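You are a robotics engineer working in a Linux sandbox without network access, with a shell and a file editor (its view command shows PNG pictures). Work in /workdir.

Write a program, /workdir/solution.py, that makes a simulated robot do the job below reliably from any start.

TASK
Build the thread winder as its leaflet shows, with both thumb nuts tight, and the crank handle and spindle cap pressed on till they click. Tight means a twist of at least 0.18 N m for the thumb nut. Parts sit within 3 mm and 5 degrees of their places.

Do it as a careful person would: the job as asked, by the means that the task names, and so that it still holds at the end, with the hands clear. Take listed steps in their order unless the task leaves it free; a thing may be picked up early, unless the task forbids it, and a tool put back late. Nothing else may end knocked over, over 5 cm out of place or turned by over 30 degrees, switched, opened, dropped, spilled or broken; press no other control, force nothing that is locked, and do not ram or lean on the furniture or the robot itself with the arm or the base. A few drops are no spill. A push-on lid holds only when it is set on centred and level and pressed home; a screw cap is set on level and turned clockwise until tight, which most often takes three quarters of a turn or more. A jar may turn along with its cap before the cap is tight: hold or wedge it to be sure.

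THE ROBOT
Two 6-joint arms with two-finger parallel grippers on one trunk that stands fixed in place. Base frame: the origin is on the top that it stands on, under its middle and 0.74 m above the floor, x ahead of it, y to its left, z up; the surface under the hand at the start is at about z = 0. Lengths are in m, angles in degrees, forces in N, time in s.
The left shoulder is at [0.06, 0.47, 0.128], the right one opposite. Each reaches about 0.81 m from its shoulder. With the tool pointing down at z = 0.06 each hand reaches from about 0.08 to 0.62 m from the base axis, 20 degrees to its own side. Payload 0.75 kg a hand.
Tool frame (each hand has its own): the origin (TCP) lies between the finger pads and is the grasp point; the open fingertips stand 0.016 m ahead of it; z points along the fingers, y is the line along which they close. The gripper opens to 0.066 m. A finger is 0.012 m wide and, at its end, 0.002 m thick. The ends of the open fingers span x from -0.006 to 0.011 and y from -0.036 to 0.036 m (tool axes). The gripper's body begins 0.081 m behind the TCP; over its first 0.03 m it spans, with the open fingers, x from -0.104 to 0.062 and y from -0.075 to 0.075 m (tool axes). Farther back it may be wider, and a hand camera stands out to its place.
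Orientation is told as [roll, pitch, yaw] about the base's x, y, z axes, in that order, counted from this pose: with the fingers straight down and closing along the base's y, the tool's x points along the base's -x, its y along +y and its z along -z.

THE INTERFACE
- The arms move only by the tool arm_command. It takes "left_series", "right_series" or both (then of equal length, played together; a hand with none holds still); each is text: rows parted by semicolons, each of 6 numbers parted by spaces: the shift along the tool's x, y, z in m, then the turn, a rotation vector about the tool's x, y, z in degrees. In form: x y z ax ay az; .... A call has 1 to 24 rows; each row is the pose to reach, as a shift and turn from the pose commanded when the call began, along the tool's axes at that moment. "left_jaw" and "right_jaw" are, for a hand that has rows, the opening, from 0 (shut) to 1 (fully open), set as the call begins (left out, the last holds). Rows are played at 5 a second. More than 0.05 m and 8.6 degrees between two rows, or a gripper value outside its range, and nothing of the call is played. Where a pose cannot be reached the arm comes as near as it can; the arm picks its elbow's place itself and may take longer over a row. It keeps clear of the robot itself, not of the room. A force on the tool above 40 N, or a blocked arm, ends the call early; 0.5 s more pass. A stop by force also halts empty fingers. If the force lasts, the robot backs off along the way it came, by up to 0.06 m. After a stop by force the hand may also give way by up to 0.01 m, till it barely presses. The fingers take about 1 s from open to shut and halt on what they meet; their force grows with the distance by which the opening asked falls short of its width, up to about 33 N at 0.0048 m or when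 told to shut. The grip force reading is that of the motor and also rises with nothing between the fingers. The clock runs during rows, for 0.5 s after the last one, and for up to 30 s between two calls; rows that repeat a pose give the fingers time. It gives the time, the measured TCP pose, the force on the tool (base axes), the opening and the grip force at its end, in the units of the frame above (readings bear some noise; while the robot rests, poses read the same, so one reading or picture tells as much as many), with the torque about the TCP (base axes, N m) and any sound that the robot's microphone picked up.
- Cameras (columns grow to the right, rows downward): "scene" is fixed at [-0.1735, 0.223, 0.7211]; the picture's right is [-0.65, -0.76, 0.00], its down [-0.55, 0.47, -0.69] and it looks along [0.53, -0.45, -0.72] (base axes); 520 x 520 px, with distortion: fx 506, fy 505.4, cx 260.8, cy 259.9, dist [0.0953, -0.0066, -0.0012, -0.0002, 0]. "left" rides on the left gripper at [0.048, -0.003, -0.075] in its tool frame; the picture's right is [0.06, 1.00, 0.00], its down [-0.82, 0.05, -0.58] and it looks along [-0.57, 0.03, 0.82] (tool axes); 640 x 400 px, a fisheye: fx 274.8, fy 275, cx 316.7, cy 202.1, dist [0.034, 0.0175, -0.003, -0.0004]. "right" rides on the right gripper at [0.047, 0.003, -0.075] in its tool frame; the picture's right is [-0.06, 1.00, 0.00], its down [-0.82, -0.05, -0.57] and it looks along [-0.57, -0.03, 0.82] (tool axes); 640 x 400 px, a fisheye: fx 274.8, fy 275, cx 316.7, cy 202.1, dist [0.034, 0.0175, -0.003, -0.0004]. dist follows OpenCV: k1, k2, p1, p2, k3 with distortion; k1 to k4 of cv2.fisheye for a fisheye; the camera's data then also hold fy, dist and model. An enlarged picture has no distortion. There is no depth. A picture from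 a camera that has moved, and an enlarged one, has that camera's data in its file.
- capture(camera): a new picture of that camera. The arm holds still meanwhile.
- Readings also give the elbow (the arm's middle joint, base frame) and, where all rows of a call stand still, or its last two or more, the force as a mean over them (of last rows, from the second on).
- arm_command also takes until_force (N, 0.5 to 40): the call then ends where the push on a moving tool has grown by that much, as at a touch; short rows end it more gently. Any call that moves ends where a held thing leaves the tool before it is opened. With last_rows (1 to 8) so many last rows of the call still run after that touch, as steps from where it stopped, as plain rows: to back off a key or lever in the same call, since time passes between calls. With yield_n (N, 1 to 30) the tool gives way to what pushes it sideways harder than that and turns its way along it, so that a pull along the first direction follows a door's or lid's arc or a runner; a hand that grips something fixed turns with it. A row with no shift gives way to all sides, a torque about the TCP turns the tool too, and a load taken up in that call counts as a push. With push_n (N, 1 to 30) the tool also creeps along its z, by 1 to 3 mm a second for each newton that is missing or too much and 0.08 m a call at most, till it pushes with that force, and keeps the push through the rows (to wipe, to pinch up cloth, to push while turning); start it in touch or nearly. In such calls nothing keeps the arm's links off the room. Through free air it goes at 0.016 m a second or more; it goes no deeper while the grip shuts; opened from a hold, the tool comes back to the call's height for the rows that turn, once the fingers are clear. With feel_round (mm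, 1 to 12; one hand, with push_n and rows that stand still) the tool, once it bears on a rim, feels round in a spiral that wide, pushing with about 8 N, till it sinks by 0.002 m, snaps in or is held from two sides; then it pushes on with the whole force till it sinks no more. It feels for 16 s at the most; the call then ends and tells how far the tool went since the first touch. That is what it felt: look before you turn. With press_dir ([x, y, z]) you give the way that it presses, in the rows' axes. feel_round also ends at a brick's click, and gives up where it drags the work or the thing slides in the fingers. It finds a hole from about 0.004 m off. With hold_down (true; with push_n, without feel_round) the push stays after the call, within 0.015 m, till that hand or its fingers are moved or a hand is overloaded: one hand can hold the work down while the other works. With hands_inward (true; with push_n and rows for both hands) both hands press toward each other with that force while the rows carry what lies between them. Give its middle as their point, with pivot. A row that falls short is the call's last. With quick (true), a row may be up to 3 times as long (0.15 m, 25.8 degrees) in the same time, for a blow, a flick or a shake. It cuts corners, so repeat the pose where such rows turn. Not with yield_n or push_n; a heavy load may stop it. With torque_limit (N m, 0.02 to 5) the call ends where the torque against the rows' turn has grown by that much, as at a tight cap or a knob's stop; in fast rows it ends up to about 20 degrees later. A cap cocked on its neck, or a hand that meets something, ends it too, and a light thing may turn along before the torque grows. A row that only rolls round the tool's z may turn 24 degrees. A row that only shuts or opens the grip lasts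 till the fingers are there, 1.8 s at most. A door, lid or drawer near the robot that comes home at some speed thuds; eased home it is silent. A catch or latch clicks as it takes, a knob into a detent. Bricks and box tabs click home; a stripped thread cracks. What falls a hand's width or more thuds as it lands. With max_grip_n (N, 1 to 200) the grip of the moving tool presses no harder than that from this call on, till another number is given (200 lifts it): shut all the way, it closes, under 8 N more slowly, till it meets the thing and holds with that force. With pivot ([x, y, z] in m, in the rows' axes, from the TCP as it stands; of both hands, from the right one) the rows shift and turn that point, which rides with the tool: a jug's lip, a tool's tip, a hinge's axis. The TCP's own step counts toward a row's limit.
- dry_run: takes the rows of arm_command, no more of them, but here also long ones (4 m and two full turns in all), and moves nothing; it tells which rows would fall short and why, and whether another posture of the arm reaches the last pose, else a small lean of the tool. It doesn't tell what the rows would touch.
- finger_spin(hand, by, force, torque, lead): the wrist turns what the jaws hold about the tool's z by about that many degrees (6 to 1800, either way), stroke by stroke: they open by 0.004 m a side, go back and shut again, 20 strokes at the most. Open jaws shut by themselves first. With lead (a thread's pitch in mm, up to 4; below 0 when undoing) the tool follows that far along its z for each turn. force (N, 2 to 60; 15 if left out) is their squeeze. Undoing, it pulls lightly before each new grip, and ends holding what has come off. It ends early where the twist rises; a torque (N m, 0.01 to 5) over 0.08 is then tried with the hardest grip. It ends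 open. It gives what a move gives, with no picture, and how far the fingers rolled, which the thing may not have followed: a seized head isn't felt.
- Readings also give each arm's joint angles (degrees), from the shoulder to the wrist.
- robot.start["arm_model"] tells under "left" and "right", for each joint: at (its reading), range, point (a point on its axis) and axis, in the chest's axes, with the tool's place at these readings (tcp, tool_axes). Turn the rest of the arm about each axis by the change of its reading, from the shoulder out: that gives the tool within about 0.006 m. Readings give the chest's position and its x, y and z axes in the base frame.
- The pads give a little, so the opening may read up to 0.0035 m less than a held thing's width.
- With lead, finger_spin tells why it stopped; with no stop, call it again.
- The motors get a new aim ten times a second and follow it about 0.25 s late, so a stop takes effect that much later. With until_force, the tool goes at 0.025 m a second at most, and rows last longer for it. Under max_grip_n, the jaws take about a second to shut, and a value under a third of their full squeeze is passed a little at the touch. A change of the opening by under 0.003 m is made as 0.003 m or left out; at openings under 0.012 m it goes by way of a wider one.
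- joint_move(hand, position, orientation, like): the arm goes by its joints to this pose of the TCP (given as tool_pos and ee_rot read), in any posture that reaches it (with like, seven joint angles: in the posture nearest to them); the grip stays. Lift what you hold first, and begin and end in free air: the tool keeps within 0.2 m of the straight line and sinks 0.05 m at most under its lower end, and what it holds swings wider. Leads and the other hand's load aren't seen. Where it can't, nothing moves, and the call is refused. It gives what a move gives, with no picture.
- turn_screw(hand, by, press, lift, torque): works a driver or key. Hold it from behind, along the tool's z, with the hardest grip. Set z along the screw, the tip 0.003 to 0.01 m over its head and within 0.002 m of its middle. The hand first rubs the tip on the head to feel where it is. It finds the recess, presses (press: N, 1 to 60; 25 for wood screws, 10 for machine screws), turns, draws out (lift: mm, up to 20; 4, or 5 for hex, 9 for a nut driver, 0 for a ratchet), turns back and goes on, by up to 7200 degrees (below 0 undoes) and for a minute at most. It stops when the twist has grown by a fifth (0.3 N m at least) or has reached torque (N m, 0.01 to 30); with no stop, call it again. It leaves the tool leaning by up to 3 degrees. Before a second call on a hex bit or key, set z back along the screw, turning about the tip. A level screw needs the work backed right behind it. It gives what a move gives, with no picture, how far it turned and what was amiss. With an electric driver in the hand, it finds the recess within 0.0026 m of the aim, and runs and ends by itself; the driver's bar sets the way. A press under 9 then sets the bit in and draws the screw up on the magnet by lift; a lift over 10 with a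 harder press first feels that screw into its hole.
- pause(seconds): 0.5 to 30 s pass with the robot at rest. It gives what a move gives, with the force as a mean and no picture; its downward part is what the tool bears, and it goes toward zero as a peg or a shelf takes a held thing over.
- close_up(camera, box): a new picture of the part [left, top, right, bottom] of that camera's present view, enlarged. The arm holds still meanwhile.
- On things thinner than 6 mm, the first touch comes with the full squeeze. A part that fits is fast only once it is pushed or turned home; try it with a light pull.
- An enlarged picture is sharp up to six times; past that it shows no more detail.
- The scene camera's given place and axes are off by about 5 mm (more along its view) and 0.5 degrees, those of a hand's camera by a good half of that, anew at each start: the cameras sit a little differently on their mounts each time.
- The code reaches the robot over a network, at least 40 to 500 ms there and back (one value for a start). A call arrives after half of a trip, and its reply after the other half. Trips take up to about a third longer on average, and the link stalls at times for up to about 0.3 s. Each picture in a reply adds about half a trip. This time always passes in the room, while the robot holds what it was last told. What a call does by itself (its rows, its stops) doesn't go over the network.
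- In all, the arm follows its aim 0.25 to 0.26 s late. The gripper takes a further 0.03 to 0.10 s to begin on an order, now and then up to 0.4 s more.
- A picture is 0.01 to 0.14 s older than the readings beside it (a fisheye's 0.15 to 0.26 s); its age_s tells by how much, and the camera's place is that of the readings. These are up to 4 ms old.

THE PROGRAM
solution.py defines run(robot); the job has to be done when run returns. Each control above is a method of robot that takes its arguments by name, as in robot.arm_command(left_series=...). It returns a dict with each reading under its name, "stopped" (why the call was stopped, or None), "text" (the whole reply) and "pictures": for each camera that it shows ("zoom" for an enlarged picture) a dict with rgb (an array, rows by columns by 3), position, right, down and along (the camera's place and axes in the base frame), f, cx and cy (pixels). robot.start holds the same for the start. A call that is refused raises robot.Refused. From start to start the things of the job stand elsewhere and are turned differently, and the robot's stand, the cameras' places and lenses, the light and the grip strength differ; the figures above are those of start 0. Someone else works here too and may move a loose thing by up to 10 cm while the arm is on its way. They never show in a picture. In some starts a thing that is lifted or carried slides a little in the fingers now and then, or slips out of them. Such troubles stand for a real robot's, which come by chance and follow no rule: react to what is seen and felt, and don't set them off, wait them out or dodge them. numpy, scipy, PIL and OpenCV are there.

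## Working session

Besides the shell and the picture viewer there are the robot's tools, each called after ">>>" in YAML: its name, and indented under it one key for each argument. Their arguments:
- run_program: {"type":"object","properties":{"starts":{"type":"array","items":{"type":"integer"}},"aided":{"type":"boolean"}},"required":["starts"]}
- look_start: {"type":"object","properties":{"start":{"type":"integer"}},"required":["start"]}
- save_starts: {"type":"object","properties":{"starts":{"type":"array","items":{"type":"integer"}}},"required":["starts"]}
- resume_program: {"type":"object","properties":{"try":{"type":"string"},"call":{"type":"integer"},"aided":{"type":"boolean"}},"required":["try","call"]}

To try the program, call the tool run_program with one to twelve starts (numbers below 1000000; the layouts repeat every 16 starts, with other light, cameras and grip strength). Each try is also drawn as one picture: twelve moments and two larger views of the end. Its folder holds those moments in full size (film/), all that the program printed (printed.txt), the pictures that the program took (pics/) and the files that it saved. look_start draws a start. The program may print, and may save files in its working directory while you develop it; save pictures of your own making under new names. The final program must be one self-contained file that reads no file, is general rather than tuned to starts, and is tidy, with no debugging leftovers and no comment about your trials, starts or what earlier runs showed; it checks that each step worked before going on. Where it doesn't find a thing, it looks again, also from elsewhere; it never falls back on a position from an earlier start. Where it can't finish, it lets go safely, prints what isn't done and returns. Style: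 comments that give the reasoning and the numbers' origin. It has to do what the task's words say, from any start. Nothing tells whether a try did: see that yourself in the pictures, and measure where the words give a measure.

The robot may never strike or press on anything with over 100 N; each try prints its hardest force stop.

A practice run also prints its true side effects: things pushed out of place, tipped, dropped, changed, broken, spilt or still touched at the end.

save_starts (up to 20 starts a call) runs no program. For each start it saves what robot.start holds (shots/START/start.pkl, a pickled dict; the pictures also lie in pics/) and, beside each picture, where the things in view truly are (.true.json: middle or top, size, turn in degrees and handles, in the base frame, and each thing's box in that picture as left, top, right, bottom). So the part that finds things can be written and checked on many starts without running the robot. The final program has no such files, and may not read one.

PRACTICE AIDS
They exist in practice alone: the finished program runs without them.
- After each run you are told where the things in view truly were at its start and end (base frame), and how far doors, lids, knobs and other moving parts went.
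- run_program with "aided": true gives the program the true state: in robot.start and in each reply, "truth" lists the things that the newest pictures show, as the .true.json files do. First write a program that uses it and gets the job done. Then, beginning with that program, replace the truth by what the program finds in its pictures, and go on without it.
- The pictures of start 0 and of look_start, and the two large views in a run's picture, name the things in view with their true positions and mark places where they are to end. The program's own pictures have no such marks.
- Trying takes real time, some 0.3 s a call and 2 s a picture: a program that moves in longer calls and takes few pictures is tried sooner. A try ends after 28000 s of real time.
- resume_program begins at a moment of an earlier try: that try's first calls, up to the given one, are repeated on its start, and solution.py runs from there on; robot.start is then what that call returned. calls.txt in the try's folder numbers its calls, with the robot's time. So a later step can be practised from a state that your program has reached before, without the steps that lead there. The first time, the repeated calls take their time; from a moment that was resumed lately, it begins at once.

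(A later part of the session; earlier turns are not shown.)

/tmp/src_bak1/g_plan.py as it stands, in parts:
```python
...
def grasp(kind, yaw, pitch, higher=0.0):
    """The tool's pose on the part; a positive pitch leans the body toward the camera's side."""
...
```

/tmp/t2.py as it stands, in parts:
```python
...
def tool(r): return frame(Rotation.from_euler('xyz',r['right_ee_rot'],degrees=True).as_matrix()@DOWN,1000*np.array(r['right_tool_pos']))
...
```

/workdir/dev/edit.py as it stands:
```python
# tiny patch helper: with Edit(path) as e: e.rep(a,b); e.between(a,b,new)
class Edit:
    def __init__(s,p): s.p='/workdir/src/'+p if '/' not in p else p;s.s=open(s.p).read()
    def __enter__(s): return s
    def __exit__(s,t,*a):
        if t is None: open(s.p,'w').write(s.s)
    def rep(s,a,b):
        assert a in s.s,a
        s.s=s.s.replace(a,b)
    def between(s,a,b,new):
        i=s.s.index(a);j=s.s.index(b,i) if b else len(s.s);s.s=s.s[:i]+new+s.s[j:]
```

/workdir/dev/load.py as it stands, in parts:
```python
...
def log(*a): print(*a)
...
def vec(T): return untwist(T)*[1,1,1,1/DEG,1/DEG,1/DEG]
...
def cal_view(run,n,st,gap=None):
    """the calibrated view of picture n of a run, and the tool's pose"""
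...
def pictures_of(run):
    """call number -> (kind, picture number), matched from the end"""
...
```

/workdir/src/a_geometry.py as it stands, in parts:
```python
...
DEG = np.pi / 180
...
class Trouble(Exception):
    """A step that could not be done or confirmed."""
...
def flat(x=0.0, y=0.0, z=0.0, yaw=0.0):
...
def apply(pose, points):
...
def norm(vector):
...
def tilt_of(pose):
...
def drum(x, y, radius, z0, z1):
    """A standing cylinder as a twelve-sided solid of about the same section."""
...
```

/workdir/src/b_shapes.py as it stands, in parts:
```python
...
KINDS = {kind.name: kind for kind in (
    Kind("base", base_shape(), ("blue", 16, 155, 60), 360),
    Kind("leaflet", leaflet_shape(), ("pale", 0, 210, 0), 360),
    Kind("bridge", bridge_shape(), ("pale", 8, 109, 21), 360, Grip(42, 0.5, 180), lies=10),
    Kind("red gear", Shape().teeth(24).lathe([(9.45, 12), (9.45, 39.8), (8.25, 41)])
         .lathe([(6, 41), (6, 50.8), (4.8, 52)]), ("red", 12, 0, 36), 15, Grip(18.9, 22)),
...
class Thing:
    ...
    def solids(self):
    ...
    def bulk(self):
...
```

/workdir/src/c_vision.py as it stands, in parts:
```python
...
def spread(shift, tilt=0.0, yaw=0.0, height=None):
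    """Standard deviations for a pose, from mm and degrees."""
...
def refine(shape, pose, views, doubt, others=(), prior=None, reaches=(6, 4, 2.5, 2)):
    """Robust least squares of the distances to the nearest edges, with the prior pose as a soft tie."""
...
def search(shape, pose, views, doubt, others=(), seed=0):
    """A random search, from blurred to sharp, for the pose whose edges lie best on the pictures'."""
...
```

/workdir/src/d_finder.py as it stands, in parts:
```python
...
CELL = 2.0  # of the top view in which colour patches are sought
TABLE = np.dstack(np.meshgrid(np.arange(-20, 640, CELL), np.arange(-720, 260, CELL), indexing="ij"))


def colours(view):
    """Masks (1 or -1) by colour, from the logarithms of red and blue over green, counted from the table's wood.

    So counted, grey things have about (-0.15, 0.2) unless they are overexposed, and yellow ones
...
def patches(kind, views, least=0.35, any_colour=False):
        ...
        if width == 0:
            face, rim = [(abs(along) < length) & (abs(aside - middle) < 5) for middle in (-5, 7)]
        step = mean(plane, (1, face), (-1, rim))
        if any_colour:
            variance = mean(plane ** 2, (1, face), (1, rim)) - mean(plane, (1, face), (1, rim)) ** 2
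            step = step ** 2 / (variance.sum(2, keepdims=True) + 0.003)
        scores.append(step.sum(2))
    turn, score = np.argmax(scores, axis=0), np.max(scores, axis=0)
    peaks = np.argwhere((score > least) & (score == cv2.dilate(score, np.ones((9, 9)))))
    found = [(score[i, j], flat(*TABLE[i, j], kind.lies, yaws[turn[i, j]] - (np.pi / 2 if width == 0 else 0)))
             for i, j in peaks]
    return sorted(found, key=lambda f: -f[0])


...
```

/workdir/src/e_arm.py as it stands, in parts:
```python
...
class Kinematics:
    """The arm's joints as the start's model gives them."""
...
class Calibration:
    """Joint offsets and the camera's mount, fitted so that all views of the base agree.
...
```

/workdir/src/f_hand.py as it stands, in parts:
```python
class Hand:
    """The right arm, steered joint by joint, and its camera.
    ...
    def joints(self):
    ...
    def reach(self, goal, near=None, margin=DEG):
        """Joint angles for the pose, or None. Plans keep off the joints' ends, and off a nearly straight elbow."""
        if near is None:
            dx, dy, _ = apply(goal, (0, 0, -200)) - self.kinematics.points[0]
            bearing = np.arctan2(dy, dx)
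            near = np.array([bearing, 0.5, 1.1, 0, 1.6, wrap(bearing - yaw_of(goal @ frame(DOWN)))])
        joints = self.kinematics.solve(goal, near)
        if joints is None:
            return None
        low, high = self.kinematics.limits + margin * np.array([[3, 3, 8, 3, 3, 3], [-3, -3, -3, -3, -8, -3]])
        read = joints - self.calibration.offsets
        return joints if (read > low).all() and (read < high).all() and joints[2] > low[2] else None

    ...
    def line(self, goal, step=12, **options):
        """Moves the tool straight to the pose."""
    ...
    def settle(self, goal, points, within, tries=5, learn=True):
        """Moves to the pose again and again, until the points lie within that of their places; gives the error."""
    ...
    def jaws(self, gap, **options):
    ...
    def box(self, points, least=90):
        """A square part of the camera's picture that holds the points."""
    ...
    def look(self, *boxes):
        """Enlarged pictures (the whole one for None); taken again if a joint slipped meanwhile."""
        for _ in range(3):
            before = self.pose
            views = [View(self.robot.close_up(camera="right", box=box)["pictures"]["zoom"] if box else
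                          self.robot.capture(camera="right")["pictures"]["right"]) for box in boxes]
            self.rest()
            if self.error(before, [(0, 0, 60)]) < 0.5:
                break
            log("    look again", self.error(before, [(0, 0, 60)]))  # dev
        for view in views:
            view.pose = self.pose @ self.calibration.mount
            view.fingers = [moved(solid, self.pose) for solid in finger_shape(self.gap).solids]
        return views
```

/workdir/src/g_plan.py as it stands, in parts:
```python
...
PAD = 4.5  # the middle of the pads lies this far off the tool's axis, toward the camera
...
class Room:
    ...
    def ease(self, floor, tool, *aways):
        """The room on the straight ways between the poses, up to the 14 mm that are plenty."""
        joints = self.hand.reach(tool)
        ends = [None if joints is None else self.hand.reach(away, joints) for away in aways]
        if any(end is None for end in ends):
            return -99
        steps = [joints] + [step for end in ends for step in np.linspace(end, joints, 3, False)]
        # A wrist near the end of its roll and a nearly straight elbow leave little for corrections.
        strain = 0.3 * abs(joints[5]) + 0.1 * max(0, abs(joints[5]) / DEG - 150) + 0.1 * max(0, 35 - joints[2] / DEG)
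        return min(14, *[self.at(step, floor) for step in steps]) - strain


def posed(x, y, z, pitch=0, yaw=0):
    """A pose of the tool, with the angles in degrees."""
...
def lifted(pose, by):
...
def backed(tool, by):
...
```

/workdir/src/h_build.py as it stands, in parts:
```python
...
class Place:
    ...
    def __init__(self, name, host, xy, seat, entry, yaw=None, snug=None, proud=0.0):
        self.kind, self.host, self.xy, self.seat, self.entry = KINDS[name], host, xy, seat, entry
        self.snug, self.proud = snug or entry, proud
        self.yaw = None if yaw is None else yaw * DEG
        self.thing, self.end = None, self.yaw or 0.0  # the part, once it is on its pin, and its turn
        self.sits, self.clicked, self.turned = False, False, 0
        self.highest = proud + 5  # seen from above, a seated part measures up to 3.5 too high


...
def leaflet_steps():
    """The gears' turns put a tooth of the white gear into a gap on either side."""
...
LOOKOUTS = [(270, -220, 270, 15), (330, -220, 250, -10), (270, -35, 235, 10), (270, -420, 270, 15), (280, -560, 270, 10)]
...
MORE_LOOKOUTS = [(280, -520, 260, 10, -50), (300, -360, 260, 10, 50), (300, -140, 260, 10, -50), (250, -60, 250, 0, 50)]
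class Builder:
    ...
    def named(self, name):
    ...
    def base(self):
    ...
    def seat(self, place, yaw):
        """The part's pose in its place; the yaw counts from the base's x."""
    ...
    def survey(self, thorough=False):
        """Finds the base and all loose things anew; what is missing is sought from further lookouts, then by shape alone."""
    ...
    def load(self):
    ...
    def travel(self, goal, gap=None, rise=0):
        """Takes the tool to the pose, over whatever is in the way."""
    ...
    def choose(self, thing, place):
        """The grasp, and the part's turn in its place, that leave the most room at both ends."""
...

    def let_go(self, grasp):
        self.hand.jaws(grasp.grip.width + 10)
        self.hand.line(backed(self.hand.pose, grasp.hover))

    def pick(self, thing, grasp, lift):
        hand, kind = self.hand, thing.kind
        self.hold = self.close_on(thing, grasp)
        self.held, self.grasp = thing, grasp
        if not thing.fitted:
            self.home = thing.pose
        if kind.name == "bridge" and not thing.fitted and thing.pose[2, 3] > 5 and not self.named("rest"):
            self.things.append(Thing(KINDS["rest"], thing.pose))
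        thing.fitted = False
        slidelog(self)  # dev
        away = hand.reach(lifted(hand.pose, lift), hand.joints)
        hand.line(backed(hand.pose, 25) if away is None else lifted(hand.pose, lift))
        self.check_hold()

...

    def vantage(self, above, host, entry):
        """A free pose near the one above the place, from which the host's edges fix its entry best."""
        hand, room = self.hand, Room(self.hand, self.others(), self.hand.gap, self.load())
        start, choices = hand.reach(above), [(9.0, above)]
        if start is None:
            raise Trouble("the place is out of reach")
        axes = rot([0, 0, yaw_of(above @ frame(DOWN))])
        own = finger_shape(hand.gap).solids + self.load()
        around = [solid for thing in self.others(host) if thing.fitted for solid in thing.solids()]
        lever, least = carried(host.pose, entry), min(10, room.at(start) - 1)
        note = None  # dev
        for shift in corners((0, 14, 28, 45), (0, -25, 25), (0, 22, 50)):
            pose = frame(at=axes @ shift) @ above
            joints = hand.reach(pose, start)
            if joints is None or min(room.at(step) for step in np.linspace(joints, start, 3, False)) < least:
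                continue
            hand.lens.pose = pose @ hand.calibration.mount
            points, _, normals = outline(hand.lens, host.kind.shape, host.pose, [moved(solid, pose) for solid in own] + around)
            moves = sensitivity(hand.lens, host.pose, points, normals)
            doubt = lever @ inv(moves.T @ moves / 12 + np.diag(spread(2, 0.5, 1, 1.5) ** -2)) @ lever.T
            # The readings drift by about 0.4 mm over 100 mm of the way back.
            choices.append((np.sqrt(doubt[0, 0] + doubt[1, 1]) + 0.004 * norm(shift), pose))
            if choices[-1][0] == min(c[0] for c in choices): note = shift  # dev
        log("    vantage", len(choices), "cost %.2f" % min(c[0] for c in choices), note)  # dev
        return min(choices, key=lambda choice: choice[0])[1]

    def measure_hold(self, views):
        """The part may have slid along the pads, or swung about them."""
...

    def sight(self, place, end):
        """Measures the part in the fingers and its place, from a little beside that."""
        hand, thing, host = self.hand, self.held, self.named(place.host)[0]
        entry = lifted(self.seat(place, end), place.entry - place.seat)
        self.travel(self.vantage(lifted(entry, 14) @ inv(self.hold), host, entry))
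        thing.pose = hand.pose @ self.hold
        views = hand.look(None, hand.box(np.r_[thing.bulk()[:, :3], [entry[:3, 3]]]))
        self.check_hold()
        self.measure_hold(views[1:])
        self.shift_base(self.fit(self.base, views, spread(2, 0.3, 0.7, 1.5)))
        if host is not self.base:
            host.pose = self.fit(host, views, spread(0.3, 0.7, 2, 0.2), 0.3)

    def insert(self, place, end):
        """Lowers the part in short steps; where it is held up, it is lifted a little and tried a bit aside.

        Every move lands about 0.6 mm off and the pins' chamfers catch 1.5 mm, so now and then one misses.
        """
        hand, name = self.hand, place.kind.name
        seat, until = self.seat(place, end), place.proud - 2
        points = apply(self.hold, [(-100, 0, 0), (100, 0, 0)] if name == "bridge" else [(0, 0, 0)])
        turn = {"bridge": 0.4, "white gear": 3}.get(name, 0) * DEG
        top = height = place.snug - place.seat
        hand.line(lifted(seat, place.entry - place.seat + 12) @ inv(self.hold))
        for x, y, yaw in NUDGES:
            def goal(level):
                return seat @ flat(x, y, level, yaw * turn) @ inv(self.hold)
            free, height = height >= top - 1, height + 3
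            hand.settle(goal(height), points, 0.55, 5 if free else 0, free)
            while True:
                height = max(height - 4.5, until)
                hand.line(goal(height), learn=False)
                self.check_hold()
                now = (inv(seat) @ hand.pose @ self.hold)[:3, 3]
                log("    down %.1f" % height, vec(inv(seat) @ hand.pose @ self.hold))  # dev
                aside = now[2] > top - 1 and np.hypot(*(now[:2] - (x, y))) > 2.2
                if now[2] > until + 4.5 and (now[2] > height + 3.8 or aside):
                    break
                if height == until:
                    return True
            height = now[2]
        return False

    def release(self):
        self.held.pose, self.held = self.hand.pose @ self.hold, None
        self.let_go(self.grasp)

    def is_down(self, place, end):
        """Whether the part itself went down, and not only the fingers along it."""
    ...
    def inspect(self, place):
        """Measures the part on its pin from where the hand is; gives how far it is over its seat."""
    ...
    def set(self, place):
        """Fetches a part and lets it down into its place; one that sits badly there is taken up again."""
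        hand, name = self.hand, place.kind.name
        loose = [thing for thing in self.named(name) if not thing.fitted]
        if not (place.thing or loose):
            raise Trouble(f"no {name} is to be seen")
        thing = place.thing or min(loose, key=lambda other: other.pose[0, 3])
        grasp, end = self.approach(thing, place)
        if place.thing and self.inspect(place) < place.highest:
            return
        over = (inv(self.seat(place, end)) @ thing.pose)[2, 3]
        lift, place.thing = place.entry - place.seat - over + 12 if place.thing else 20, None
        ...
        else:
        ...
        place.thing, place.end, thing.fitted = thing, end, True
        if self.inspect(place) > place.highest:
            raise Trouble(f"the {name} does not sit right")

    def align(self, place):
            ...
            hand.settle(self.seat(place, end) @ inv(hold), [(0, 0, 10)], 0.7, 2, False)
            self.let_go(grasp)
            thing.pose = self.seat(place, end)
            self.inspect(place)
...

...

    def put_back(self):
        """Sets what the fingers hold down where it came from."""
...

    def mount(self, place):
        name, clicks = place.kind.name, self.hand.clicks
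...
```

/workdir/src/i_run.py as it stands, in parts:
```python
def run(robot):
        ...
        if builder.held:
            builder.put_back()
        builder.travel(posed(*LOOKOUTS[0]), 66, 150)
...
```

```bash
cd /workdir; cat > /tmp/t1.py <<'E'
exec(open('/workdir/dev/load.py').read())
run='runs/046_start99';st=pickle.load(open(run+'/state11.pkl','rb'))
P=pictures_of(run);print({c:v for c,v in P.items() if 805<c<830})
things=[Thing(KINDS[n],T,f) for n,T,f in st['things']];base=things[0]
cs=[c for c in P if 815<c<830]
views=[cal_view(run,P[c][1],st,28.6)[0] for c in cs[:2]];tool=cal_view(run,P[cs[0]][1],st,28.6)[1]
print(cs,[v.size for v in views])
d=pickle.load(open(run+'/state11.pkl','rb'))
others=[s for t in things[1:] if t.fitted for s in t.solids()]+[drum(*apply(tool,(4.5,0,13))[:2],15,tool[2,3]-18,tool[2,3]-9)]
pin=np.array([132.85,-35.68,42.05]);doubt=spread(2,0.3,0.7,1.5)
ims=[]
for seed in range(8):
    t=time.time();p=search(base.kind.shape,base.pose,views,doubt,others,seed);f=refine(base.kind.shape,p,views,doubt,others,base.pose)
    print(seed,'%.3f'%f.share,f.count,vec(inv(base.pose)@f.pose),'pin',apply(inv(base.pose)@f.pose,pin)-pin,'%.2fs'%(time.time()-t))
f=refine(base.kind.shape,base.pose,views,doubt,others,base.pose);print('plain','%.3f'%f.share,vec(inv(base.pose)@f.pose),'pin',apply(inv(base.pose)@f.pose,pin)-pin)
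E
python3 /tmp/t1.py; python3 - <<'E'
import glob,re,numpy as np
# insertion histories
for d in sorted(glob.glob('/workdir/runs/04[3456]_*')):
    for blk in open(d+'/log.txt').read().split('=== step ')[1:]:
        k=' '.join(blk.split()[:2])
        for part in blk.split('vantage')[1:]:
            part=part.split('\n  down [')[0]
            n=part.count('settle')
            if n>1: print(d[-11:],k,n,[ (float(h),round(float(v.split()[2]),1)) for h,v in re.findall(r'    down (\S+) \[(.*?)\]',part)][:9])
E
```

```text
{822: ('close_up', 884), 821: ('capture', 883), 813: ('close_up', 875), 808: ('close_up', 870), 807: ('capture', 869)}
[822, 821] [array([640, 640]), array([640, 400])]
0 0.826 299 [ 1.17 -0.27  1.06  0.17 -0.29  0.28] pin [1.13 0.25 1.62] 0.33s
1 0.833 299 [ 1.17 -0.26  1.08  0.17 -0.28  0.28] pin [1.13 0.25 1.63] 0.21s
2 0.829 299 [ 1.17 -0.26  1.08  0.17 -0.28  0.28] pin [1.13 0.25 1.63] 0.19s
3 0.826 299 [ 1.16 -0.27  1.08  0.17 -0.28  0.28] pin [1.13 0.25 1.62] 0.19s
4 0.833 299 [ 1.16 -0.27  1.09  0.17 -0.28  0.28] pin [1.13 0.25 1.62] 0.19s
5 0.826 299 [ 1.17 -0.27  1.07  0.17 -0.28  0.28] pin [1.13 0.25 1.62] 0.19s
6 0.823 299 [ 1.16 -0.27  1.08  0.16 -0.28  0.28] pin [1.13 0.25 1.61] 0.19s
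7 0.826 299 [ 1.17 -0.28  1.05  0.16 -0.29  0.28] pin [1.13 0.25 1.62] 0.19s
plain 0.832 [ 1.09 -0.26  1.14  0.15 -0.22  0.27] pin [1.1  0.26 1.56]
043_start70 4 sleeve 2 [(34.8, 36.1), (30.2, 34.9), (33.4, 33.1), (28.9, 28.4), (24.4, 23.9), (19.9, 20.8), (15.4, 16.0), (10.9, 10.9), (6.4, 6.4)]
043_start71 4 sleeve 2 [(34.8, 35.7), (30.2, 35.1), (33.6, 34.6), (29.1, 29.6), (24.6, 24.7), (20.1, 20.8), (15.6, 15.8), (11.1, 12.0), (6.6, 8.0)]
043_start72 4 sleeve 3 [(34.8, 36.4), (30.2, 34.3), (32.8, 34.5), (28.3, 28.1), (23.8, 25.7), (19.3, 23.2), (21.7, 23.1), (17.2, 18.6), (12.7, 12.0)]
043_start72 6 thumb 3 [(10.1, 10.9), (5.6, 9.8), (8.3, 11.2), (3.8, 10.4), (8.9, 10.4), (4.4, 6.8), (3.6, 6.7)]
043_start73 3 sleeve 2 [(34.8, 35.7), (30.2, 34.2), (32.7, 33.5), (28.2, 29.4), (23.7, 25.5), (19.2, 21.1), (14.7, 17.1), (10.2, 11.8), (5.7, 7.4)]
043_start73 4 sleeve 2 [(34.8, 35.8), (30.2, 35.3), (33.8, 34.4), (29.3, 29.3), (24.8, 25.0), (20.3, 20.0), (15.8, 15.9), (11.3, 11.2), (6.8, 7.2)]
043_start73 6 thumb 3 [(10.1, 11.2), (5.6, 10.7), (9.1, 11.4), (4.6, 10.7), (9.1, 11.0), (4.6, 6.7), (3.6, 6.7)]
043_start74 4 sleeve 2 [(34.8, 36.7), (30.2, 35.8), (34.3, 34.5), (29.8, 30.3), (25.3, 25.7), (20.8, 20.5), (16.3, 17.2), (11.8, 12.0), (7.3, 7.7)]
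043_start74 11 tension 2 [(24.5, 25.6), (20.0, 23.9), (22.4, 24.5), (17.9, 20.1), (13.4, 14.9), (8.9, 10.3), (4.4, 5.5), (-0.1, 0.8), (-2.0, -0.1)]
043_start75 3 sleeve 2 [(34.8, 35.8), (30.2, 35.1), (33.6, 34.1), (29.1, 29.6), (24.6, 25.4), (20.1, 21.0), (15.6, 15.8), (11.1, 12.6), (6.6, 7.3)]
043_start75 4 sleeve 4 [(34.8, 36.9), (30.2, 36.5), (35.0, 35.5), (30.5, 34.5), (33.0, 34.0), (28.5, 33.0), (31.5, 31.9), (27.0, 27.8), (22.5, 25.6)]
043_start76 4 sleeve 2 [(34.8, 35.5), (30.2, 34.8), (33.3, 34.6), (28.8, 29.2), (24.3, 25.3), (19.8, 23.1), (15.3, 16.8), (10.8, 11.6), (6.3, 6.6)]
043_start77 6 thumb 2 [(10.1, 11.0), (5.6, 10.7), (9.2, 9.9), (4.7, 6.9), (3.6, 6.8)]
043_start77 13 thread 2 [(12.6, 14.9), (13.4, 14.7), (8.9, 9.8), (4.4, 4.6), (-0.1, 1.0), (-2.0, 0.0)]
044_start78 1 green 2 [(12.7, 14.7), (8.2, 14.4), (12.9, 12.8), (8.4, 8.1), (3.9, 3.8), (-0.6, 0.8), (-2.0, 0.8)]
044_start78 3 sleeve 2 [(34.8, 36.5), (30.2, 34.3), (32.8, 34.4), (28.3, 29.7), (23.8, 24.4), (19.3, 20.2), (14.8, 16.1), (10.3, 11.0), (5.8, 6.8)]
044_start78 6 thumb 3 [(10.1, 11.2), (5.6, 10.6), (9.1, 10.9), (4.6, 10.3), (8.8, 9.3), (4.3, 6.6), (3.6, 6.6)]
044_start79 4 sleeve 4 [(34.8, 35.8), (30.2, 34.9), (33.4, 35.2), (28.9, 34.4), (32.9, 34.2), (28.4, 30.0), (23.9, 24.6), (19.4, 21.4), (14.9, 18.8)]
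044_start80 4 sleeve 2 [(34.8, 35.8), (30.2, 34.4), (32.9, 34.3), (28.4, 30.0), (23.9, 24.9), (19.4, 21.0), (14.9, 16.6), (10.4, 12.2), (5.9, 7.0)]
044_start80 6 thumb 2 [(10.1, 11.0), (5.6, 9.5), (8.0, 10.1), (3.6, 5.7)]
044_start80 9 crank 2 [(9.5, 9.6), (5.0, 8.1), (0.5, 4.5), (3.0, 4.1), (0.0, 2.2)]
044_start81 14 spool 2 [(48.0, 50.7), (49.2, 49.2), (44.7, 44.3), (40.2, 40.2), (35.7, 35.4), (31.2, 31.3), (26.7, 26.6), (22.2, 21.9), (17.7, 16.9)]
044_start82 3 sleeve 4 [(34.8, 36.0), (30.2, 34.3), (32.8, 34.9), (28.3, 34.5), (33.0, 34.9), (28.5, 34.8), (33.3, 34.6), (28.8, 29.7), (24.3, 25.9)]
044_start82 4 sleeve 2 [(34.8, 35.8), (30.2, 35.5), (33.9, 33.4), (29.4, 28.9), (24.9, 24.9), (20.4, 20.7), (15.9, 16.5), (11.4, 11.1), (6.9, 6.8)]
044_start83 0 red 3 [(12.7, 14.7), (13.2, 14.9), (8.7, 13.4), (11.9, 13.6), (7.4, 7.7), (2.9, 3.3), (-1.6, 0.9), (-2.0, 0.8)]
044_start83 4 sleeve 2 [(34.8, 35.7), (30.2, 35.0), (33.5, 34.7), (29.0, 30.0), (24.5, 25.5), (20.0, 21.8), (15.5, 16.8), (11.0, 13.1), (6.5, 7.7)]
044_start84 0 red 6 [(12.7, 14.8), (8.2, 14.5), (13.0, 14.2), (8.5, 12.8), (11.3, 13.2), (6.8, 13.1), (11.5, 13.2), (7.0, 12.7), (11.2, 13.2)]
044_start84 1 green 2 [(12.7, 13.9), (8.2, 14.5), (13.0, 13.0), (8.5, 12.0), (4.0, 6.4), (-0.5, 2.6), (-2.0, 1.5)]
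044_start84 3 sleeve 2 [(34.8, 34.9), (30.2, 34.8), (33.3, 33.9), (28.8, 28.9), (24.3, 24.1), (19.8, 20.4), (15.3, 16.3), (10.8, 12.9), (6.3, 7.1)]
044_start84 4 sleeve 4 [(34.8, 35.2), (30.2, 35.1), (33.6, 35.0), (29.1, 34.6), (33.2, 35.8), (28.7, 35.1), (33.6, 34.8), (29.1, 29.7), (24.6, 25.8)]
044_start84 9 crank 2 [(9.5, 9.3), (5.0, 9.0), (7.5, 7.1), (3.0, 2.3), (0.0, 1.2)]
044_start85 0 red 2 [(12.7, 13.4), (8.2, 12.3), (10.8, 12.4), (6.3, 6.6), (1.8, 2.1), (-2.0, 0.1)]
044_start85 3 sleeve 2 [(34.8, 35.3), (30.2, 34.4), (32.9, 33.9), (28.4, 29.2), (23.9, 24.1), (19.4, 20.1), (14.9, 15.8), (10.4, 11.1), (5.9, 6.5)]
044_start85 4 sleeve 3 [(34.8, 35.3), (30.2, 34.4), (32.9, 34.8), (28.4, 34.3), (32.8, 33.9), (28.3, 29.6), (23.8, 24.4), (19.3, 21.4), (14.8, 16.4)]
044_start86 4 sleeve 3 [(34.8, 36.2), (30.2, 34.5), (33.0, 34.4), (28.5, 33.6), (32.1, 33.4), (27.6, 27.9), (23.1, 25.7), (18.6, 21.0), (14.1, 14.4)]
044_start86 6 thumb 2 [(10.1, 10.3), (5.6, 10.0), (8.5, 9.3), (4.0, 6.1), (3.6, 6.0)]
044_start87 4 sleeve 2 [(34.8, 34.9), (30.2, 34.5), (33.0, 33.2), (28.5, 29.2), (24.0, 24.5), (19.5, 19.6), (15.0, 15.2), (10.5, 10.6), (6.0, 5.9)]
044_start88 3 sleeve 4 [(34.8, 35.5), (30.2, 34.3), (32.8, 34.7), (28.3, 34.3), (32.8, 35.3), (28.3, 35.0), (33.5, 34.0), (29.0, 29.2), (24.5, 25.4)]
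044_start88 4 sleeve 4 [(34.8, 35.2), (30.2, 34.8), (33.3, 36.1), (34.6, 35.5), (30.1, 35.1), (33.6, 34.1), (29.1, 29.3), (24.6, 24.4), (20.1, 19.8)]
044_start88 9 crank 2 [(9.5, 9.3), (5.0, 9.0), (7.5, 6.8), (3.0, 3.1), (0.0, 0.9)]
044_start89 4 sleeve 4 [(34.8, 36.4), (30.2, 35.9), (34.3, 35.7), (29.8, 35.0), (33.4, 35.4), (28.9, 34.1), (32.6, 32.2), (28.1, 27.8), (23.6, 25.5)]
044_start89 6 thumb 2 [(10.1, 10.5), (5.6, 10.4), (8.9, 9.1), (4.4, 6.2), (3.6, 6.3)]
044_start89 9 crank 2 [(9.5, 11.3), (5.0, 9.0), (7.5, 9.3), (3.0, 4.3), (0.0, 1.4)]
044_start89 10 cap 2 [(8.0, 8.0), (3.5, 7.4), (5.9, 7.9), (1.4, 3.0), (0.0, 1.8)]
044_start89 11 tension 2 [(24.5, 25.5), (20.0, 24.3), (22.8, 23.2), (18.3, 18.7), (13.8, 14.0), (9.3, 9.3), (4.8, 5.0), (0.3, 0.7), (-2.0, 0.0)]
45_start100 0 red 2 [(12.7, 13.7), (8.2, 12.2), (10.7, 13.3), (6.2, 8.4), (1.7, 3.2), (-2.0, 1.1)]
45_start100 1 green 2 [(12.7, 13.8), (8.2, 12.6), (11.1, 13.3), (6.6, 9.0), (2.1, 5.1), (-2.0, 0.7)]
45_start100 3 sleeve 2 [(34.8, 36.9), (30.2, 35.9), (34.4, 35.0), (29.9, 30.6), (25.4, 26.6), (20.9, 20.9), (16.4, 18.5), (11.9, 12.8), (7.4, 8.5)]
45_start100 9 crank 2 [(9.5, 9.7), (5.0, 9.3), (7.8, 8.0), (3.3, 3.1), (0.0, 1.6)]
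45_start101 1 green 2 [(12.7, 14.5), (13.0, 14.4), (8.5, 9.6), (4.0, 4.4), (-0.5, 0.7), (-2.0, 0.7)]
45_start101 3 sleeve 2 [(34.8, 36.1), (30.2, 34.9), (33.3, 34.4), (28.8, 29.6), (24.3, 24.4), (19.8, 20.6), (15.3, 16.7), (10.8, 11.7), (6.3, 6.6)]
045_start90 4 sleeve 2 [(34.8, 35.6), (30.2, 34.5), (33.0, 33.2), (28.5, 29.7), (24.0, 24.7), (19.5, 20.5), (15.0, 16.5), (10.5, 12.2), (6.0, 7.5)]
045_start90 7 thumb 2 [(10.1, 12.4), (5.6, 11.4), (10.0, 9.8), (5.5, 6.6), (3.6, 6.6)]
045_start92 0 red 2 [(12.7, 13.8), (8.2, 12.8), (11.3, 13.1), (6.8, 7.8), (2.3, 3.1), (-2.0, 0.5)]
045_start92 3 sleeve 6 [(34.8, 36.8), (30.2, 35.4), (33.9, 36.2), (29.4, 35.3), (33.8, 36.5), (29.3, 34.9), (33.4, 36.4), (28.9, 36.1), (34.7, 37.2)]
045_start92 5 bridge 6 [(24.2, 26.3), (19.7, 24.1), (22.6, 24.1), (18.1, 24.0), (22.5, 23.8), (18.0, 23.6), (22.1, 24.2), (17.6, 24.2), (22.7, 24.4)]
045_start92 5 bridge 3 [(24.2, 26.1), (24.6, 26.7), (20.1, 21.9), (15.6, 19.4), (17.9, 18.8), (13.4, 15.1), (8.9, 10.9), (4.4, 6.1), (-0.1, 1.7)]
045_start93 1 green 2 [(12.7, 14.9), (13.4, 13.9), (8.9, 8.7), (4.4, 4.3), (-0.1, 0.9), (-2.0, 0.8)]
045_start93 3 sleeve 3 [(34.8, 35.1), (30.2, 34.7), (33.2, 34.8), (28.7, 29.9), (24.2, 24.9), (19.7, 20.2), (15.2, 19.5), (18.0, 19.2), (13.5, 15.0)]
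045_start93 4 sleeve 4 [(34.8, 36.2), (30.2, 35.1), (33.6, 35.8), (29.1, 35.3), (33.8, 35.2), (29.3, 35.0), (33.5, 32.6), (29.0, 28.6), (24.5, 23.9)]
045_start94 3 sleeve 6 [(34.8, 36.2), (30.2, 35.2), (33.7, 35.4), (29.2, 34.8), (33.3, 34.3), (28.8, 34.0), (32.5, 35.6), (28.0, 35.6), (34.1, 34.5)]
045_start95 4 sleeve 3 [(34.8, 35.6), (30.2, 34.6), (33.1, 34.8), (28.6, 33.4), (31.9, 32.3), (27.4, 27.7), (22.9, 24.8), (18.4, 19.5), (13.9, 14.7)]
045_start95 6 thumb 2 [(10.1, 10.9), (5.6, 10.6), (9.1, 10.6), (4.6, 6.3), (3.6, 6.2)]
045_start96 4 sleeve 2 [(34.8, 36.9), (30.2, 35.7), (34.2, 34.4), (29.7, 30.9), (25.2, 25.8), (20.7, 21.9), (16.2, 18.5), (11.7, 14.8), (7.2, 8.9)]
045_start96 9 crank 2 [(9.5, 10.1), (5.0, 9.7), (8.2, 9.9), (3.7, 5.5), (0.0, 2.1)]
045_start97 4 sleeve 2 [(34.8, 36.6), (30.2, 36.2), (34.8, 35.4), (30.3, 30.9), (25.8, 25.9), (21.3, 22.5), (16.8, 17.7), (12.3, 12.4), (7.8, 7.4)]
045_start98 3 sleeve 2 [(34.8, 35.6), (30.2, 34.4), (32.9, 32.2), (28.4, 28.9), (23.9, 25.3), (19.4, 20.2), (14.9, 15.7), (10.4, 11.4), (5.9, 8.0)]
045_start98 4 sleeve 3 [(34.8, 36.5), (30.2, 35.4), (33.9, 35.4), (29.4, 34.3), (32.8, 33.0), (28.3, 28.1), (23.8, 24.1), (19.3, 20.1), (14.8, 15.1)]
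045_start98 10 cap 2 [(8.0, 9.0), (3.5, 7.4), (5.9, 8.6), (1.4, 3.1), (0.0, 3.0)]
045_start99 0 red 2 [(12.7, 14.3), (8.2, 12.4), (10.9, 11.2), (6.4, 6.8), (1.9, 1.9), (-2.0, 0.5)]
045_start99 1 green 2 [(12.7, 14.1), (8.2, 12.7), (11.2, 12.9), (6.7, 9.4), (2.2, 4.7), (-2.0, 0.2)]
46_start102 0 red 3 [(12.7, 13.4), (8.2, 12.9), (11.4, 13.5), (6.9, 12.3), (10.8, 12.8), (6.3, 8.5), (1.8, 3.5), (-2.0, 0.4)]
46_start103 3 sleeve 2 [(34.8, 36.8), (30.2, 35.7), (34.2, 34.9), (29.7, 30.8), (25.2, 25.6), (20.7, 20.8), (16.2, 17.5), (11.7, 11.8), (7.2, 6.7)]
46_start103 4 sleeve 2 [(34.8, 36.4), (30.2, 35.4), (33.8, 33.6), (29.3, 29.2), (24.8, 25.5), (20.3, 20.5), (15.8, 17.4), (11.3, 10.9), (6.8, 6.4)]
46_start103 7 thumb 2 [(10.1, 11.8), (5.6, 10.7), (9.2, 10.5), (4.7, 6.8), (3.6, 6.8)]
46_start103 9 crank 2 [(9.5, 10.6), (5.0, 9.3), (7.8, 7.4), (3.3, 4.8), (0.0, 4.3)]
46_start104 2 white 2 [(12.7, 15.3), (13.8, 14.8), (9.3, 12.2), (4.8, 6.4), (0.3, 1.8), (-2.0, -0.2)]
46_start104 3 sleeve 2 [(34.8, 35.9), (30.2, 35.4), (33.9, 35.5), (29.4, 30.8), (24.9, 26.4), (20.4, 20.3), (15.9, 16.2), (11.4, 12.3), (6.9, 7.7)]
46_start104 4 sleeve 4 [(34.8, 35.3), (30.2, 34.8), (33.3, 36.3), (34.8, 36.1), (30.3, 35.9), (34.4, 35.4), (29.9, 29.7), (25.4, 26.4), (20.9, 21.2)]
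46_start104 11 tension 2 [(24.5, 27.2), (25.7, 25.5), (21.2, 22.5), (16.7, 17.4), (12.2, 13.4), (7.7, 6.5), (3.2, 2.9), (-1.3, 1.1), (-2.0, 1.0)]
46_start105 4 sleeve 2 [(34.8, 35.5), (30.2, 34.3), (32.8, 33.7), (28.3, 29.5), (23.8, 24.1), (19.3, 20.7), (14.8, 15.7), (10.3, 10.6), (5.8, 6.6)]
46_start106 4 sleeve 4 [(34.8, 35.7), (30.2, 35.4), (33.9, 35.8), (29.4, 35.2), (33.7, 35.2), (29.2, 34.3), (32.8, 33.7), (28.3, 28.8), (23.8, 24.8)]
46_start106 9 crank 2 [(9.5, 10.4), (8.9, 10.1), (4.4, 5.5), (0.0, 1.4)]
46_start107 3 sleeve 2 [(34.8, 36.5), (30.2, 34.7), (33.2, 33.8), (28.7, 28.4), (24.2, 24.8), (19.7, 21.2), (15.2, 17.4), (10.7, 11.5), (6.2, 6.7)]
46_start107 4 sleeve 2 [(34.8, 35.9), (30.2, 34.8), (33.3, 34.2), (28.8, 29.8), (24.3, 25.4), (19.8, 20.1), (15.3, 15.6), (10.8, 11.6), (6.3, 6.3)]
46_start108 1 green 3 [(12.7, 16.6), (15.1, 16.4), (10.6, 16.2), (14.7, 15.7), (10.2, 12.1), (5.7, 6.5), (1.2, 2.8), (-2.0, 2.5)]
46_start108 3 sleeve 3 [(34.8, 36.0), (30.2, 34.7), (33.2, 34.9), (28.7, 34.3), (32.8, 34.3), (28.3, 29.9), (23.8, 25.0), (19.3, 19.8), (14.8, 14.6)]
46_start108 4 sleeve 2 [(34.8, 35.6), (30.2, 34.3), (32.8, 34.4), (28.3, 29.4), (23.8, 24.6), (19.3, 21.6), (14.8, 15.8), (10.3, 12.1), (5.8, 7.2)]
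46_start109 1 green 2 [(12.7, 13.9), (8.2, 14.3), (12.8, 13.7), (8.3, 9.6), (3.8, 4.7), (-0.7, 0.6), (-2.0, 0.5)]
46_start109 3 sleeve 3 [(34.8, 36.6), (30.2, 34.8), (33.3, 36.0), (28.8, 35.0), (33.5, 35.6), (29.0, 31.7), (24.5, 26.6), (20.0, 22.4), (15.5, 18.6)]
46_start109 4 sleeve 2 [(34.8, 36.1), (30.2, 35.1), (33.6, 34.7), (29.1, 31.4), (24.6, 25.8), (20.1, 21.0), (15.6, 16.9), (11.1, 12.2), (6.6, 7.3)]
46_start110 4 sleeve 3 [(34.8, 36.2), (30.2, 34.8), (33.3, 34.9), (28.8, 33.8), (32.3, 34.3), (27.8, 31.4), (23.3, 25.8), (18.8, 22.3), (14.3, 14.0)]
46_start111 0 red 2 [(12.7, 13.6), (8.2, 12.3), (10.8, 12.5), (6.3, 6.9), (1.8, 2.0), (-2.0, 0.4)]
46_start111 3 sleeve 6 [(34.8, 36.7), (30.2, 34.9), (33.4, 35.0), (28.9, 34.7), (33.2, 34.6), (28.7, 34.3), (32.8, 34.9), (28.3, 34.0), (32.5, 34.5)]
46_start111 4 sleeve 6 [(34.8, 36.5), (30.2, 35.1), (33.6, 34.7), (29.1, 34.1), (32.6, 35.2), (28.1, 34.0), (32.5, 34.8), (28.0, 32.7), (31.2, 32.8)]
46_start111 4 sleeve 2 [(34.8, 35.1), (30.2, 34.1), (32.6, 32.3), (28.1, 27.7), (23.6, 23.9), (19.1, 19.6), (14.6, 14.8), (10.1, 9.4), (5.6, 6.2)]
46_start111 6 thumb 2 [(10.1, 11.3), (5.6, 10.5), (9.0, 10.3), (4.5, 6.4), (3.6, 6.4)]
46_start111 12 tension 2 [(15.5, 17.1), (11.0, 13.0), (6.5, 10.3), (2.0, 6.5), (4.9, 7.0), (0.4, 3.1), (-2.0, -0.3)]
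046_start93 1 green 2 [(12.7, 14.2), (8.2, 12.6), (11.1, 12.9), (6.6, 9.2), (2.1, 3.6), (-2.0, 1.0)]
046_start93 3 sleeve 2 [(34.8, 35.5), (30.2, 35.0), (33.5, 34.0), (29.0, 29.4), (24.5, 25.3), (20.0, 21.2), (15.5, 16.4), (11.0, 12.4), (6.5, 7.2)]
046_start93 4 sleeve 2 [(34.8, 35.9), (30.2, 35.5), (34.0, 34.9), (29.5, 30.3), (25.0, 25.5), (20.5, 20.3), (16.0, 15.7), (11.5, 11.6), (7.0, 7.1)]
046_start93 6 thumb 4 [(10.1, 11.0), (5.6, 9.7), (8.2, 10.0), (3.7, 9.7), (8.2, 10.6), (3.7, 9.9), (8.4, 10.0), (3.9, 6.9), (3.6, 6.7)]
046_start99 0 red 2 [(12.7, 14.3), (12.8, 12.9), (8.3, 8.9), (3.8, 4.3), (-0.7, 0.3), (-2.0, 0.3)]
046_start99 4 sleeve 2 [(34.8, 36.2), (30.2, 35.8), (34.3, 35.2), (29.8, 31.1), (25.3, 25.9), (20.8, 21.0), (16.3, 18.8), (11.8, 11.0), (7.3, 8.3)]
046_start99 9 crank 3 [(9.5, 9.7), (5.0, 9.3), (7.8, 9.3), (3.3, 8.8), (7.3, 8.1), (2.8, 4.8), (0.0, 4.4)]
046_start99 11 tension 5 [(24.5, 25.3), (20.0, 24.1), (22.6, 24.4), (18.1, 22.1), (20.6, 22.6), (16.1, 20.4), (18.9, 22.5), (14.4, 18.9), (17.4, 18.7)]
```

```bash
cd /workdir; python3 - <<'E'
import glob,re,numpy as np
for d in sorted(glob.glob('/workdir/runs/04[3456]_*')):
    for blk in open(d+'/log.txt').read().split('=== step ')[1:]:
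        k=' '.join(blk.split()[:2])
        for x in re.findall(r'\n  down \[(.*?)\]',blk):
            v=np.fromstring(x,sep=' ')
            if np.hypot(*v[3:5])>4: print(d[-11:],k,v)
        if blk.count('vantage')>1: print(d[-11:],k,'sights',blk.count('vantage'))
E
```

```text
043_start72 6 thumb [ 0.66  0.05  7.45  0.   -6.23 -0.74]
043_start74 11 tension [ 0.29 -0.19  1.3  -0.98 -7.04  0.06]
044_start79 4 sleeve [-0.57 -0.43  1.06 -3.53  2.02 -0.23]
044_start81 0 red [-0.63 -0.9   1.22 -3.35  3.12  1.36]
044_start84 0 red [-0.51 -1.52  2.33 -5.18  1.11 -0.06]
044_start85 10 cap [ 0.46  0.19  1.73  0.37  4.71 -0.27]
044_start89 4 sleeve [-0.26 -1.16  1.57 -3.99  0.72 -0.47]
044_start89 10 cap [ 1.83 -0.93  1.95  1.53  4.94  0.06]
045_start91 9 crank [ 0.77  0.89  3.13 -3.38 -2.46  1.99]
045_start92 5 bridge sights 2
045_start94 3 sleeve sights 2
46_start103 9 crank [ 0.1   0.51  4.8  -0.75 -7.35 -0.56]
46_start105 5 bridge sights 2
46_start108 1 green [-0.83 -0.54  1.36 -4.15  2.67  0.29]
46_start108 13 thread sights 2
46_start111 3 sleeve sights 2
46_start111 4 sleeve sights 2
46_start111 12 tension [-0.   -2.28 -7.42 22.65 -1.08 -0.03]
046_start93 6 thumb [-0.78  0.19  7.57  0.27  6.08 -1.36]
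046_start99 9 crank [ 0.15  0.04  4.51 -0.08 -6.88  0.02]
```

```bash
cd /workdir; cp -r src dev/src_046; cat > /tmp/p.py <<'E'
import sys;sys.path.insert(0,'dev')
from edit import Edit
with Edit('f_hand.py') as e:
    e.rep("[[3, 3, 8, 3, 3, 3], [-3, -3, -3, -3, -8, -3]]","[[3, 3, 17, 3, 3, 3], [-3, -3, -3, -3, -8, -3]]")
    e.rep('''"""Joint angles for the pose, or None. Plans keep off the joints' ends, and off a nearly straight elbow."""''',
          '''"""Joint angles for the pose, or None. Plans keep off the joints' ends, and 7 mm short of a straight arm."""''')
with Edit('g_plan.py') as e:
    e.rep("""        strain = 0.3 * abs(joints[5]) + 0.1 * max(0, abs(joints[5]) / DEG - 150) + 0.1 * max(0, 35 - joints[2] / DEG)
""","""        roll, elbow = abs(joints[5]) / DEG, min(step[2] for step in steps) / DEG
        strain = 0.005 * roll + 0.1 * max(0, roll - 150) + 0.15 * max(0, 35 - elbow)
""")
with Edit('d_finder.py') as e:
    e.rep('''indexing="ij"))


def colours''','''indexing="ij"))
# Farther from the right shoulder nothing can be grasped; what lies there belongs to other work.
IN_REACH = np.linalg.norm(TABLE - (60, -470), axis=2) < 745


def colours''')
    e.rep("peaks = np.argwhere((score > least) &","peaks = np.argwhere(IN_REACH & (score > least) &")
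with Edit('h_build.py') as e:
    e.between("    def let_go(self, grasp):","    def pick(",'''    def let_go(self, gap, back):
        """Opens the fingers and draws them back along the tool, as far as the arm reaches."""
        hand = self.hand
        hand.jaws(gap)
        for pose in [backed(hand.pose, by) for by in np.linspace(back, 0, 6, False)]:
            if hand.reach(pose, hand.joints, DEG / 2) is not None:
                hand.line(pose)
                return

''')
    e.rep("        self.let_go(self.grasp)\n","        self.let_go(self.grasp.grip.width + 10, self.grasp.hover)\n")
    e.rep("            self.let_go(grasp)\n","            self.let_go(grasp.grip.width + 10, grasp.hover)\n")
    e.rep('''    def vantage(self, above, host, entry):
        """A free pose near the one above the place, from which the host's edges fix its entry best."""''',
'''    def vantage(self, above, host, entry, tried):
        """A free pose near the one above the place, from which the host's edges fix its entry best.

        The same view would repeat the same error, so poses that were tried come last.
        """''')
    e.rep("""            choices.append((np.sqrt(doubt[0, 0] + doubt[1, 1]) + 0.004 * norm(shift), pose))
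""","""            stale = sum(norm((pose - other)[:3, 3]) < 20 for other in tried)
            choices.append((np.sqrt(doubt[0, 0] + doubt[1, 1]) + 0.004 * norm(shift) + 0.4 * stale, pose))
""")
    e.rep('''    def sight(self, place, end):
''','''    def has_slid(self):
        """Whether the part has moved in the fingers; if not, the pose that was measured without load stands."""
        hand, before = self.hand, self.hold
        self.held.pose = hand.pose @ before
        self.measure_hold(hand.look(hand.box(self.held.bulk()[:, :3])))
        pads = flat(PAD, 0, 10)
        change = inv(pads) @ self.hold @ inv(before) @ pads
        log("    slid?", self.held.kind.name, vec(change))  # dev
        if norm(change[:3, 3]) > 1.8 or tilt_of(change) > 6 * DEG:
            return True
        self.hold = before
        return False

    def sight(self, place, end, tried):
''')
    e.rep("""        self.travel(self.vantage(lifted(entry, 14) @ inv(self.hold), host, entry))
""","""        tried.append(self.vantage(lifted(entry, 14) @ inv(self.hold), host, entry, tried))
        self.travel(tried[-1])
""")
    e.rep("""        Every move lands about 0.6 mm off and the pins' chamfers catch 1.5 mm, so now and then one misses.
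""","""        Every move lands about 0.6 mm off and the pins' chamfers catch 1.5 mm, so now and then one misses.
        Each mm that the tool lags behind presses with about 3 N, and from 12 N on the fingers may slide.
""")
    e.rep("""                aside = now[2] > top - 1 and np.hypot(*(now[:2] - (x, y))) > 2.2
                if now[2] > until + 4.5 and (now[2] > height + 3.8 or aside):
                    break
""","""                aside = now[2] > top - 1 and np.hypot(*(now[:2] - (x, y))) > 2.2
                lag = now[2] - height if now[2] > until + 4.5 else 0
                if lag > 3 and self.has_slid():
                    return False
                if lag > 3.8 or aside:
                    break
""")
    e.between("        for _ in range(3):\n            self.sight(","        if self.inspect(place) > place.highest:",'''        tried = []
        for _ in range(4):
            self.sight(place, end, tried)
            place.thing, place.end = thing, end
            if self.insert(place, end) and self.is_down(place, end):
                break
            self.draw_off(place)
        else:
            raise Trouble(f"the {name} does not go on")
        self.release()
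        thing.fitted = True
''')
    e.rep('''    def release(self):
''','''    def draw_off(self, place):
        self.hand.line(lifted(self.seat(place, place.end), place.entry - place.seat + 12) @ inv(self.hold))
        place.thing = None

    def release(self):
''')
    e.between("    def put_back(self):","    def mount(",'''    def put_back(self, place):
        """Sets what the fingers hold down where it came from."""
        if place.thing:
            self.draw_off(place)
        goal = self.home @ inv(self.hold)
        self.travel(lifted(goal, 20))
        self.hand.settle(lifted(goal, 5), [(0, 0, 10)], 1.5, 2)
        self.hand.line(lifted(goal, -0.5), learn=False)
        self.release()

    def recover(self, place):
        """Gets the hand empty and clear, and takes stock.

        A part that was lost over its pin, or that is not on the table, is sought on the pin.
        """
        hand, kind = self.hand, place.kind
        if self.held:
            self.put_back(place)
        elif hand.pose[2, 3] < 150:
            self.let_go(hand.gap + 10, 45)
        if place.sits:
            return self.survey()
        stuck, place.thing = place.thing, None
        self.things = self.others(stuck)
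        lost = stuck and not stuck.fitted
        if not lost:
            self.survey(True)
        if lost or len(self.named(kind.name)) < kind.count:
            seated = Thing(kind, lifted(self.seat(place, place.end), place.proud), True)
            place.thing = stuck if stuck and not lost else seated
            self.things.append(place.thing)

''')
    e.rep("self.thing, self.end = None, self.yaw or 0.0  # the part, once it is on its pin, and its turn","self.thing, self.end = None, self.yaw or 0.0  # the part, once it is on or over its pin, and its turn")
with Edit('i_run.py') as e:
    e.rep("builder.put_back()","builder.put_back(places[done])")
E
python3 /tmp/p.py; cat > /tmp/t2.py <<'E'
exec(open('/workdir/dev/load.py').read())
st=pickle.load(open('runs/046_start102/state3.pkl','rb'))
h=Hand.__new__(Hand);h.kinematics=Kinematics(st['start'],'right');h.calibration=Calibration(h.kinematics,np.eye(4));h.calibration.__dict__.update(st['cal']);h.sag=h.SAG
for l in LOOKOUTS+MORE_LOOKOUTS: print(l,None if h.reach(posed(*l)) is None else h.reach(posed(*l))/DEG)
b=Builder.__new__(Builder);b.hand=h;b.things=[Thing(KINDS[n],T,f) for n,T,f in st['things']];b.held=None
pl=leaflet_steps()
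for t in b.named('sleeve'):
    g,e=b.choose(t,pl[3]);print(h.reach(backed(t.pose@g.tool,g.hover))/DEG)
t=b.named('green gear')[0];t.fitted=False
for xy in [(490,42),(446,88),(520,100),(550,80),(500,120),(450,160),(400,180)]:
    t.pose=flat(*xy)
    try: g,e=b.choose(t,pl[1]);print(xy,h.reach(backed(t.pose@g.tool,g.hover))/DEG)
    except Trouble as x: print(xy,x)
E
python3 /tmp/t2.py; python3 build.py dev dev/r1.py
```

```text
(270, -220, 270, 15) [ 43.69   0.85  82.31  10.84 107.54  45.95]
(330, -220, 250, -10) [46.73 -3.02 89.98 -7.24 86.21 46.74]
(270, -35, 235, 10) [ 60.64  32.21  42.02   9.34 110.48  63.51]
(270, -420, 270, 15) [ 10.81 -17.25 101.38   2.99 110.63  11.46]
(280, -560, 270, 10) [-19.47 -16.48  99.97  -3.46 105.97 -20.19]
(280, -520, 260, 10, -50) [-17.56 -19.66 104.67   5.53 103.42  33.28]
(300, -360, 260, 10, 50) [ 27.52 -11.88  97.53  -3.93 103.62 -23.14]
(300, -140, 260, 10, -50) [ 49.15   8.6   73.57   9.98  96.12 100.33]
(250, -60, 250, 0, 50) [ 65.14  19.84  58.69   0.02 101.52  15.1 ]
  choose sleeve score 7.3 grip,pitch,turn,end,src,dst [  0.     0.    75.   105.    13.87   7.6 ] at [428.98 -38.93  -0.63]
[ 49.64  51.27  39.53  -0.01  89.21 -25.4 ]
  choose sleeve score 7.2 grip,pitch,turn,end,src,dst [  0.     0.   210.   330.    12.56   7.6 ] at [344.95  41.34   0.52]
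[  61.09   55.92   30.37    0.02   93.66 -148.95]
  choose green gear score 5.5 grip,pitch,turn,end,src,dst [  0.   -22.   210.   285.    11.16  13.98] at [490.  42.   0.]
(490, 42) [  53.88   48.98   35.65   -9.04   75.23 -155.41]
  choose green gear score 6.4 grip,pitch,turn,end,src,dst [ 0.   30.   60.   75.   13.97 13.9 ] at [446.  88.   0.]
(446, 88) [54.12 40.29 54.08  3.55 55.85 -7.14]
  choose green gear score 1.7 grip,pitch,turn,end,src,dst [  0.    45.    45.   225.    13.88  13.01] at [520. 100.   0.]
(520, 100) [ 53.4   40.6   62.2  -10.91  33.03  15.1 ]
  choose green gear score -16.5 grip,pitch,turn,end,src,dst [  0.    45.    45.   225.    -4.33  13.01] at [550.  80.   0.]
(550, 80) [49.55 41.32 60.88 -5.89 33.07  8.12]
  choose green gear score 2.0 grip,pitch,turn,end,src,dst [  0.    45.    60.   105.    13.31  13.45] at [500. 120.   0.]
(500, 120) [ 50.79  41.52  60.52  11.7   33.93 -16.33]
  choose green gear score 1.3 grip,pitch,turn,end,src,dst [  0.    45.    60.   105.    12.64  13.45] at [450. 160.   0.]
(450, 160) [57.6  42.3  59.09  3.07 33.72 -4.29]
  choose green gear score 2.2 grip,pitch,turn,end,src,dst [  0.    45.    60.   105.    13.88  13.45] at [400. 180.   0.]
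(400, 180) [63.3  40.55 62.3  -4.35 32.32  5.97]
```

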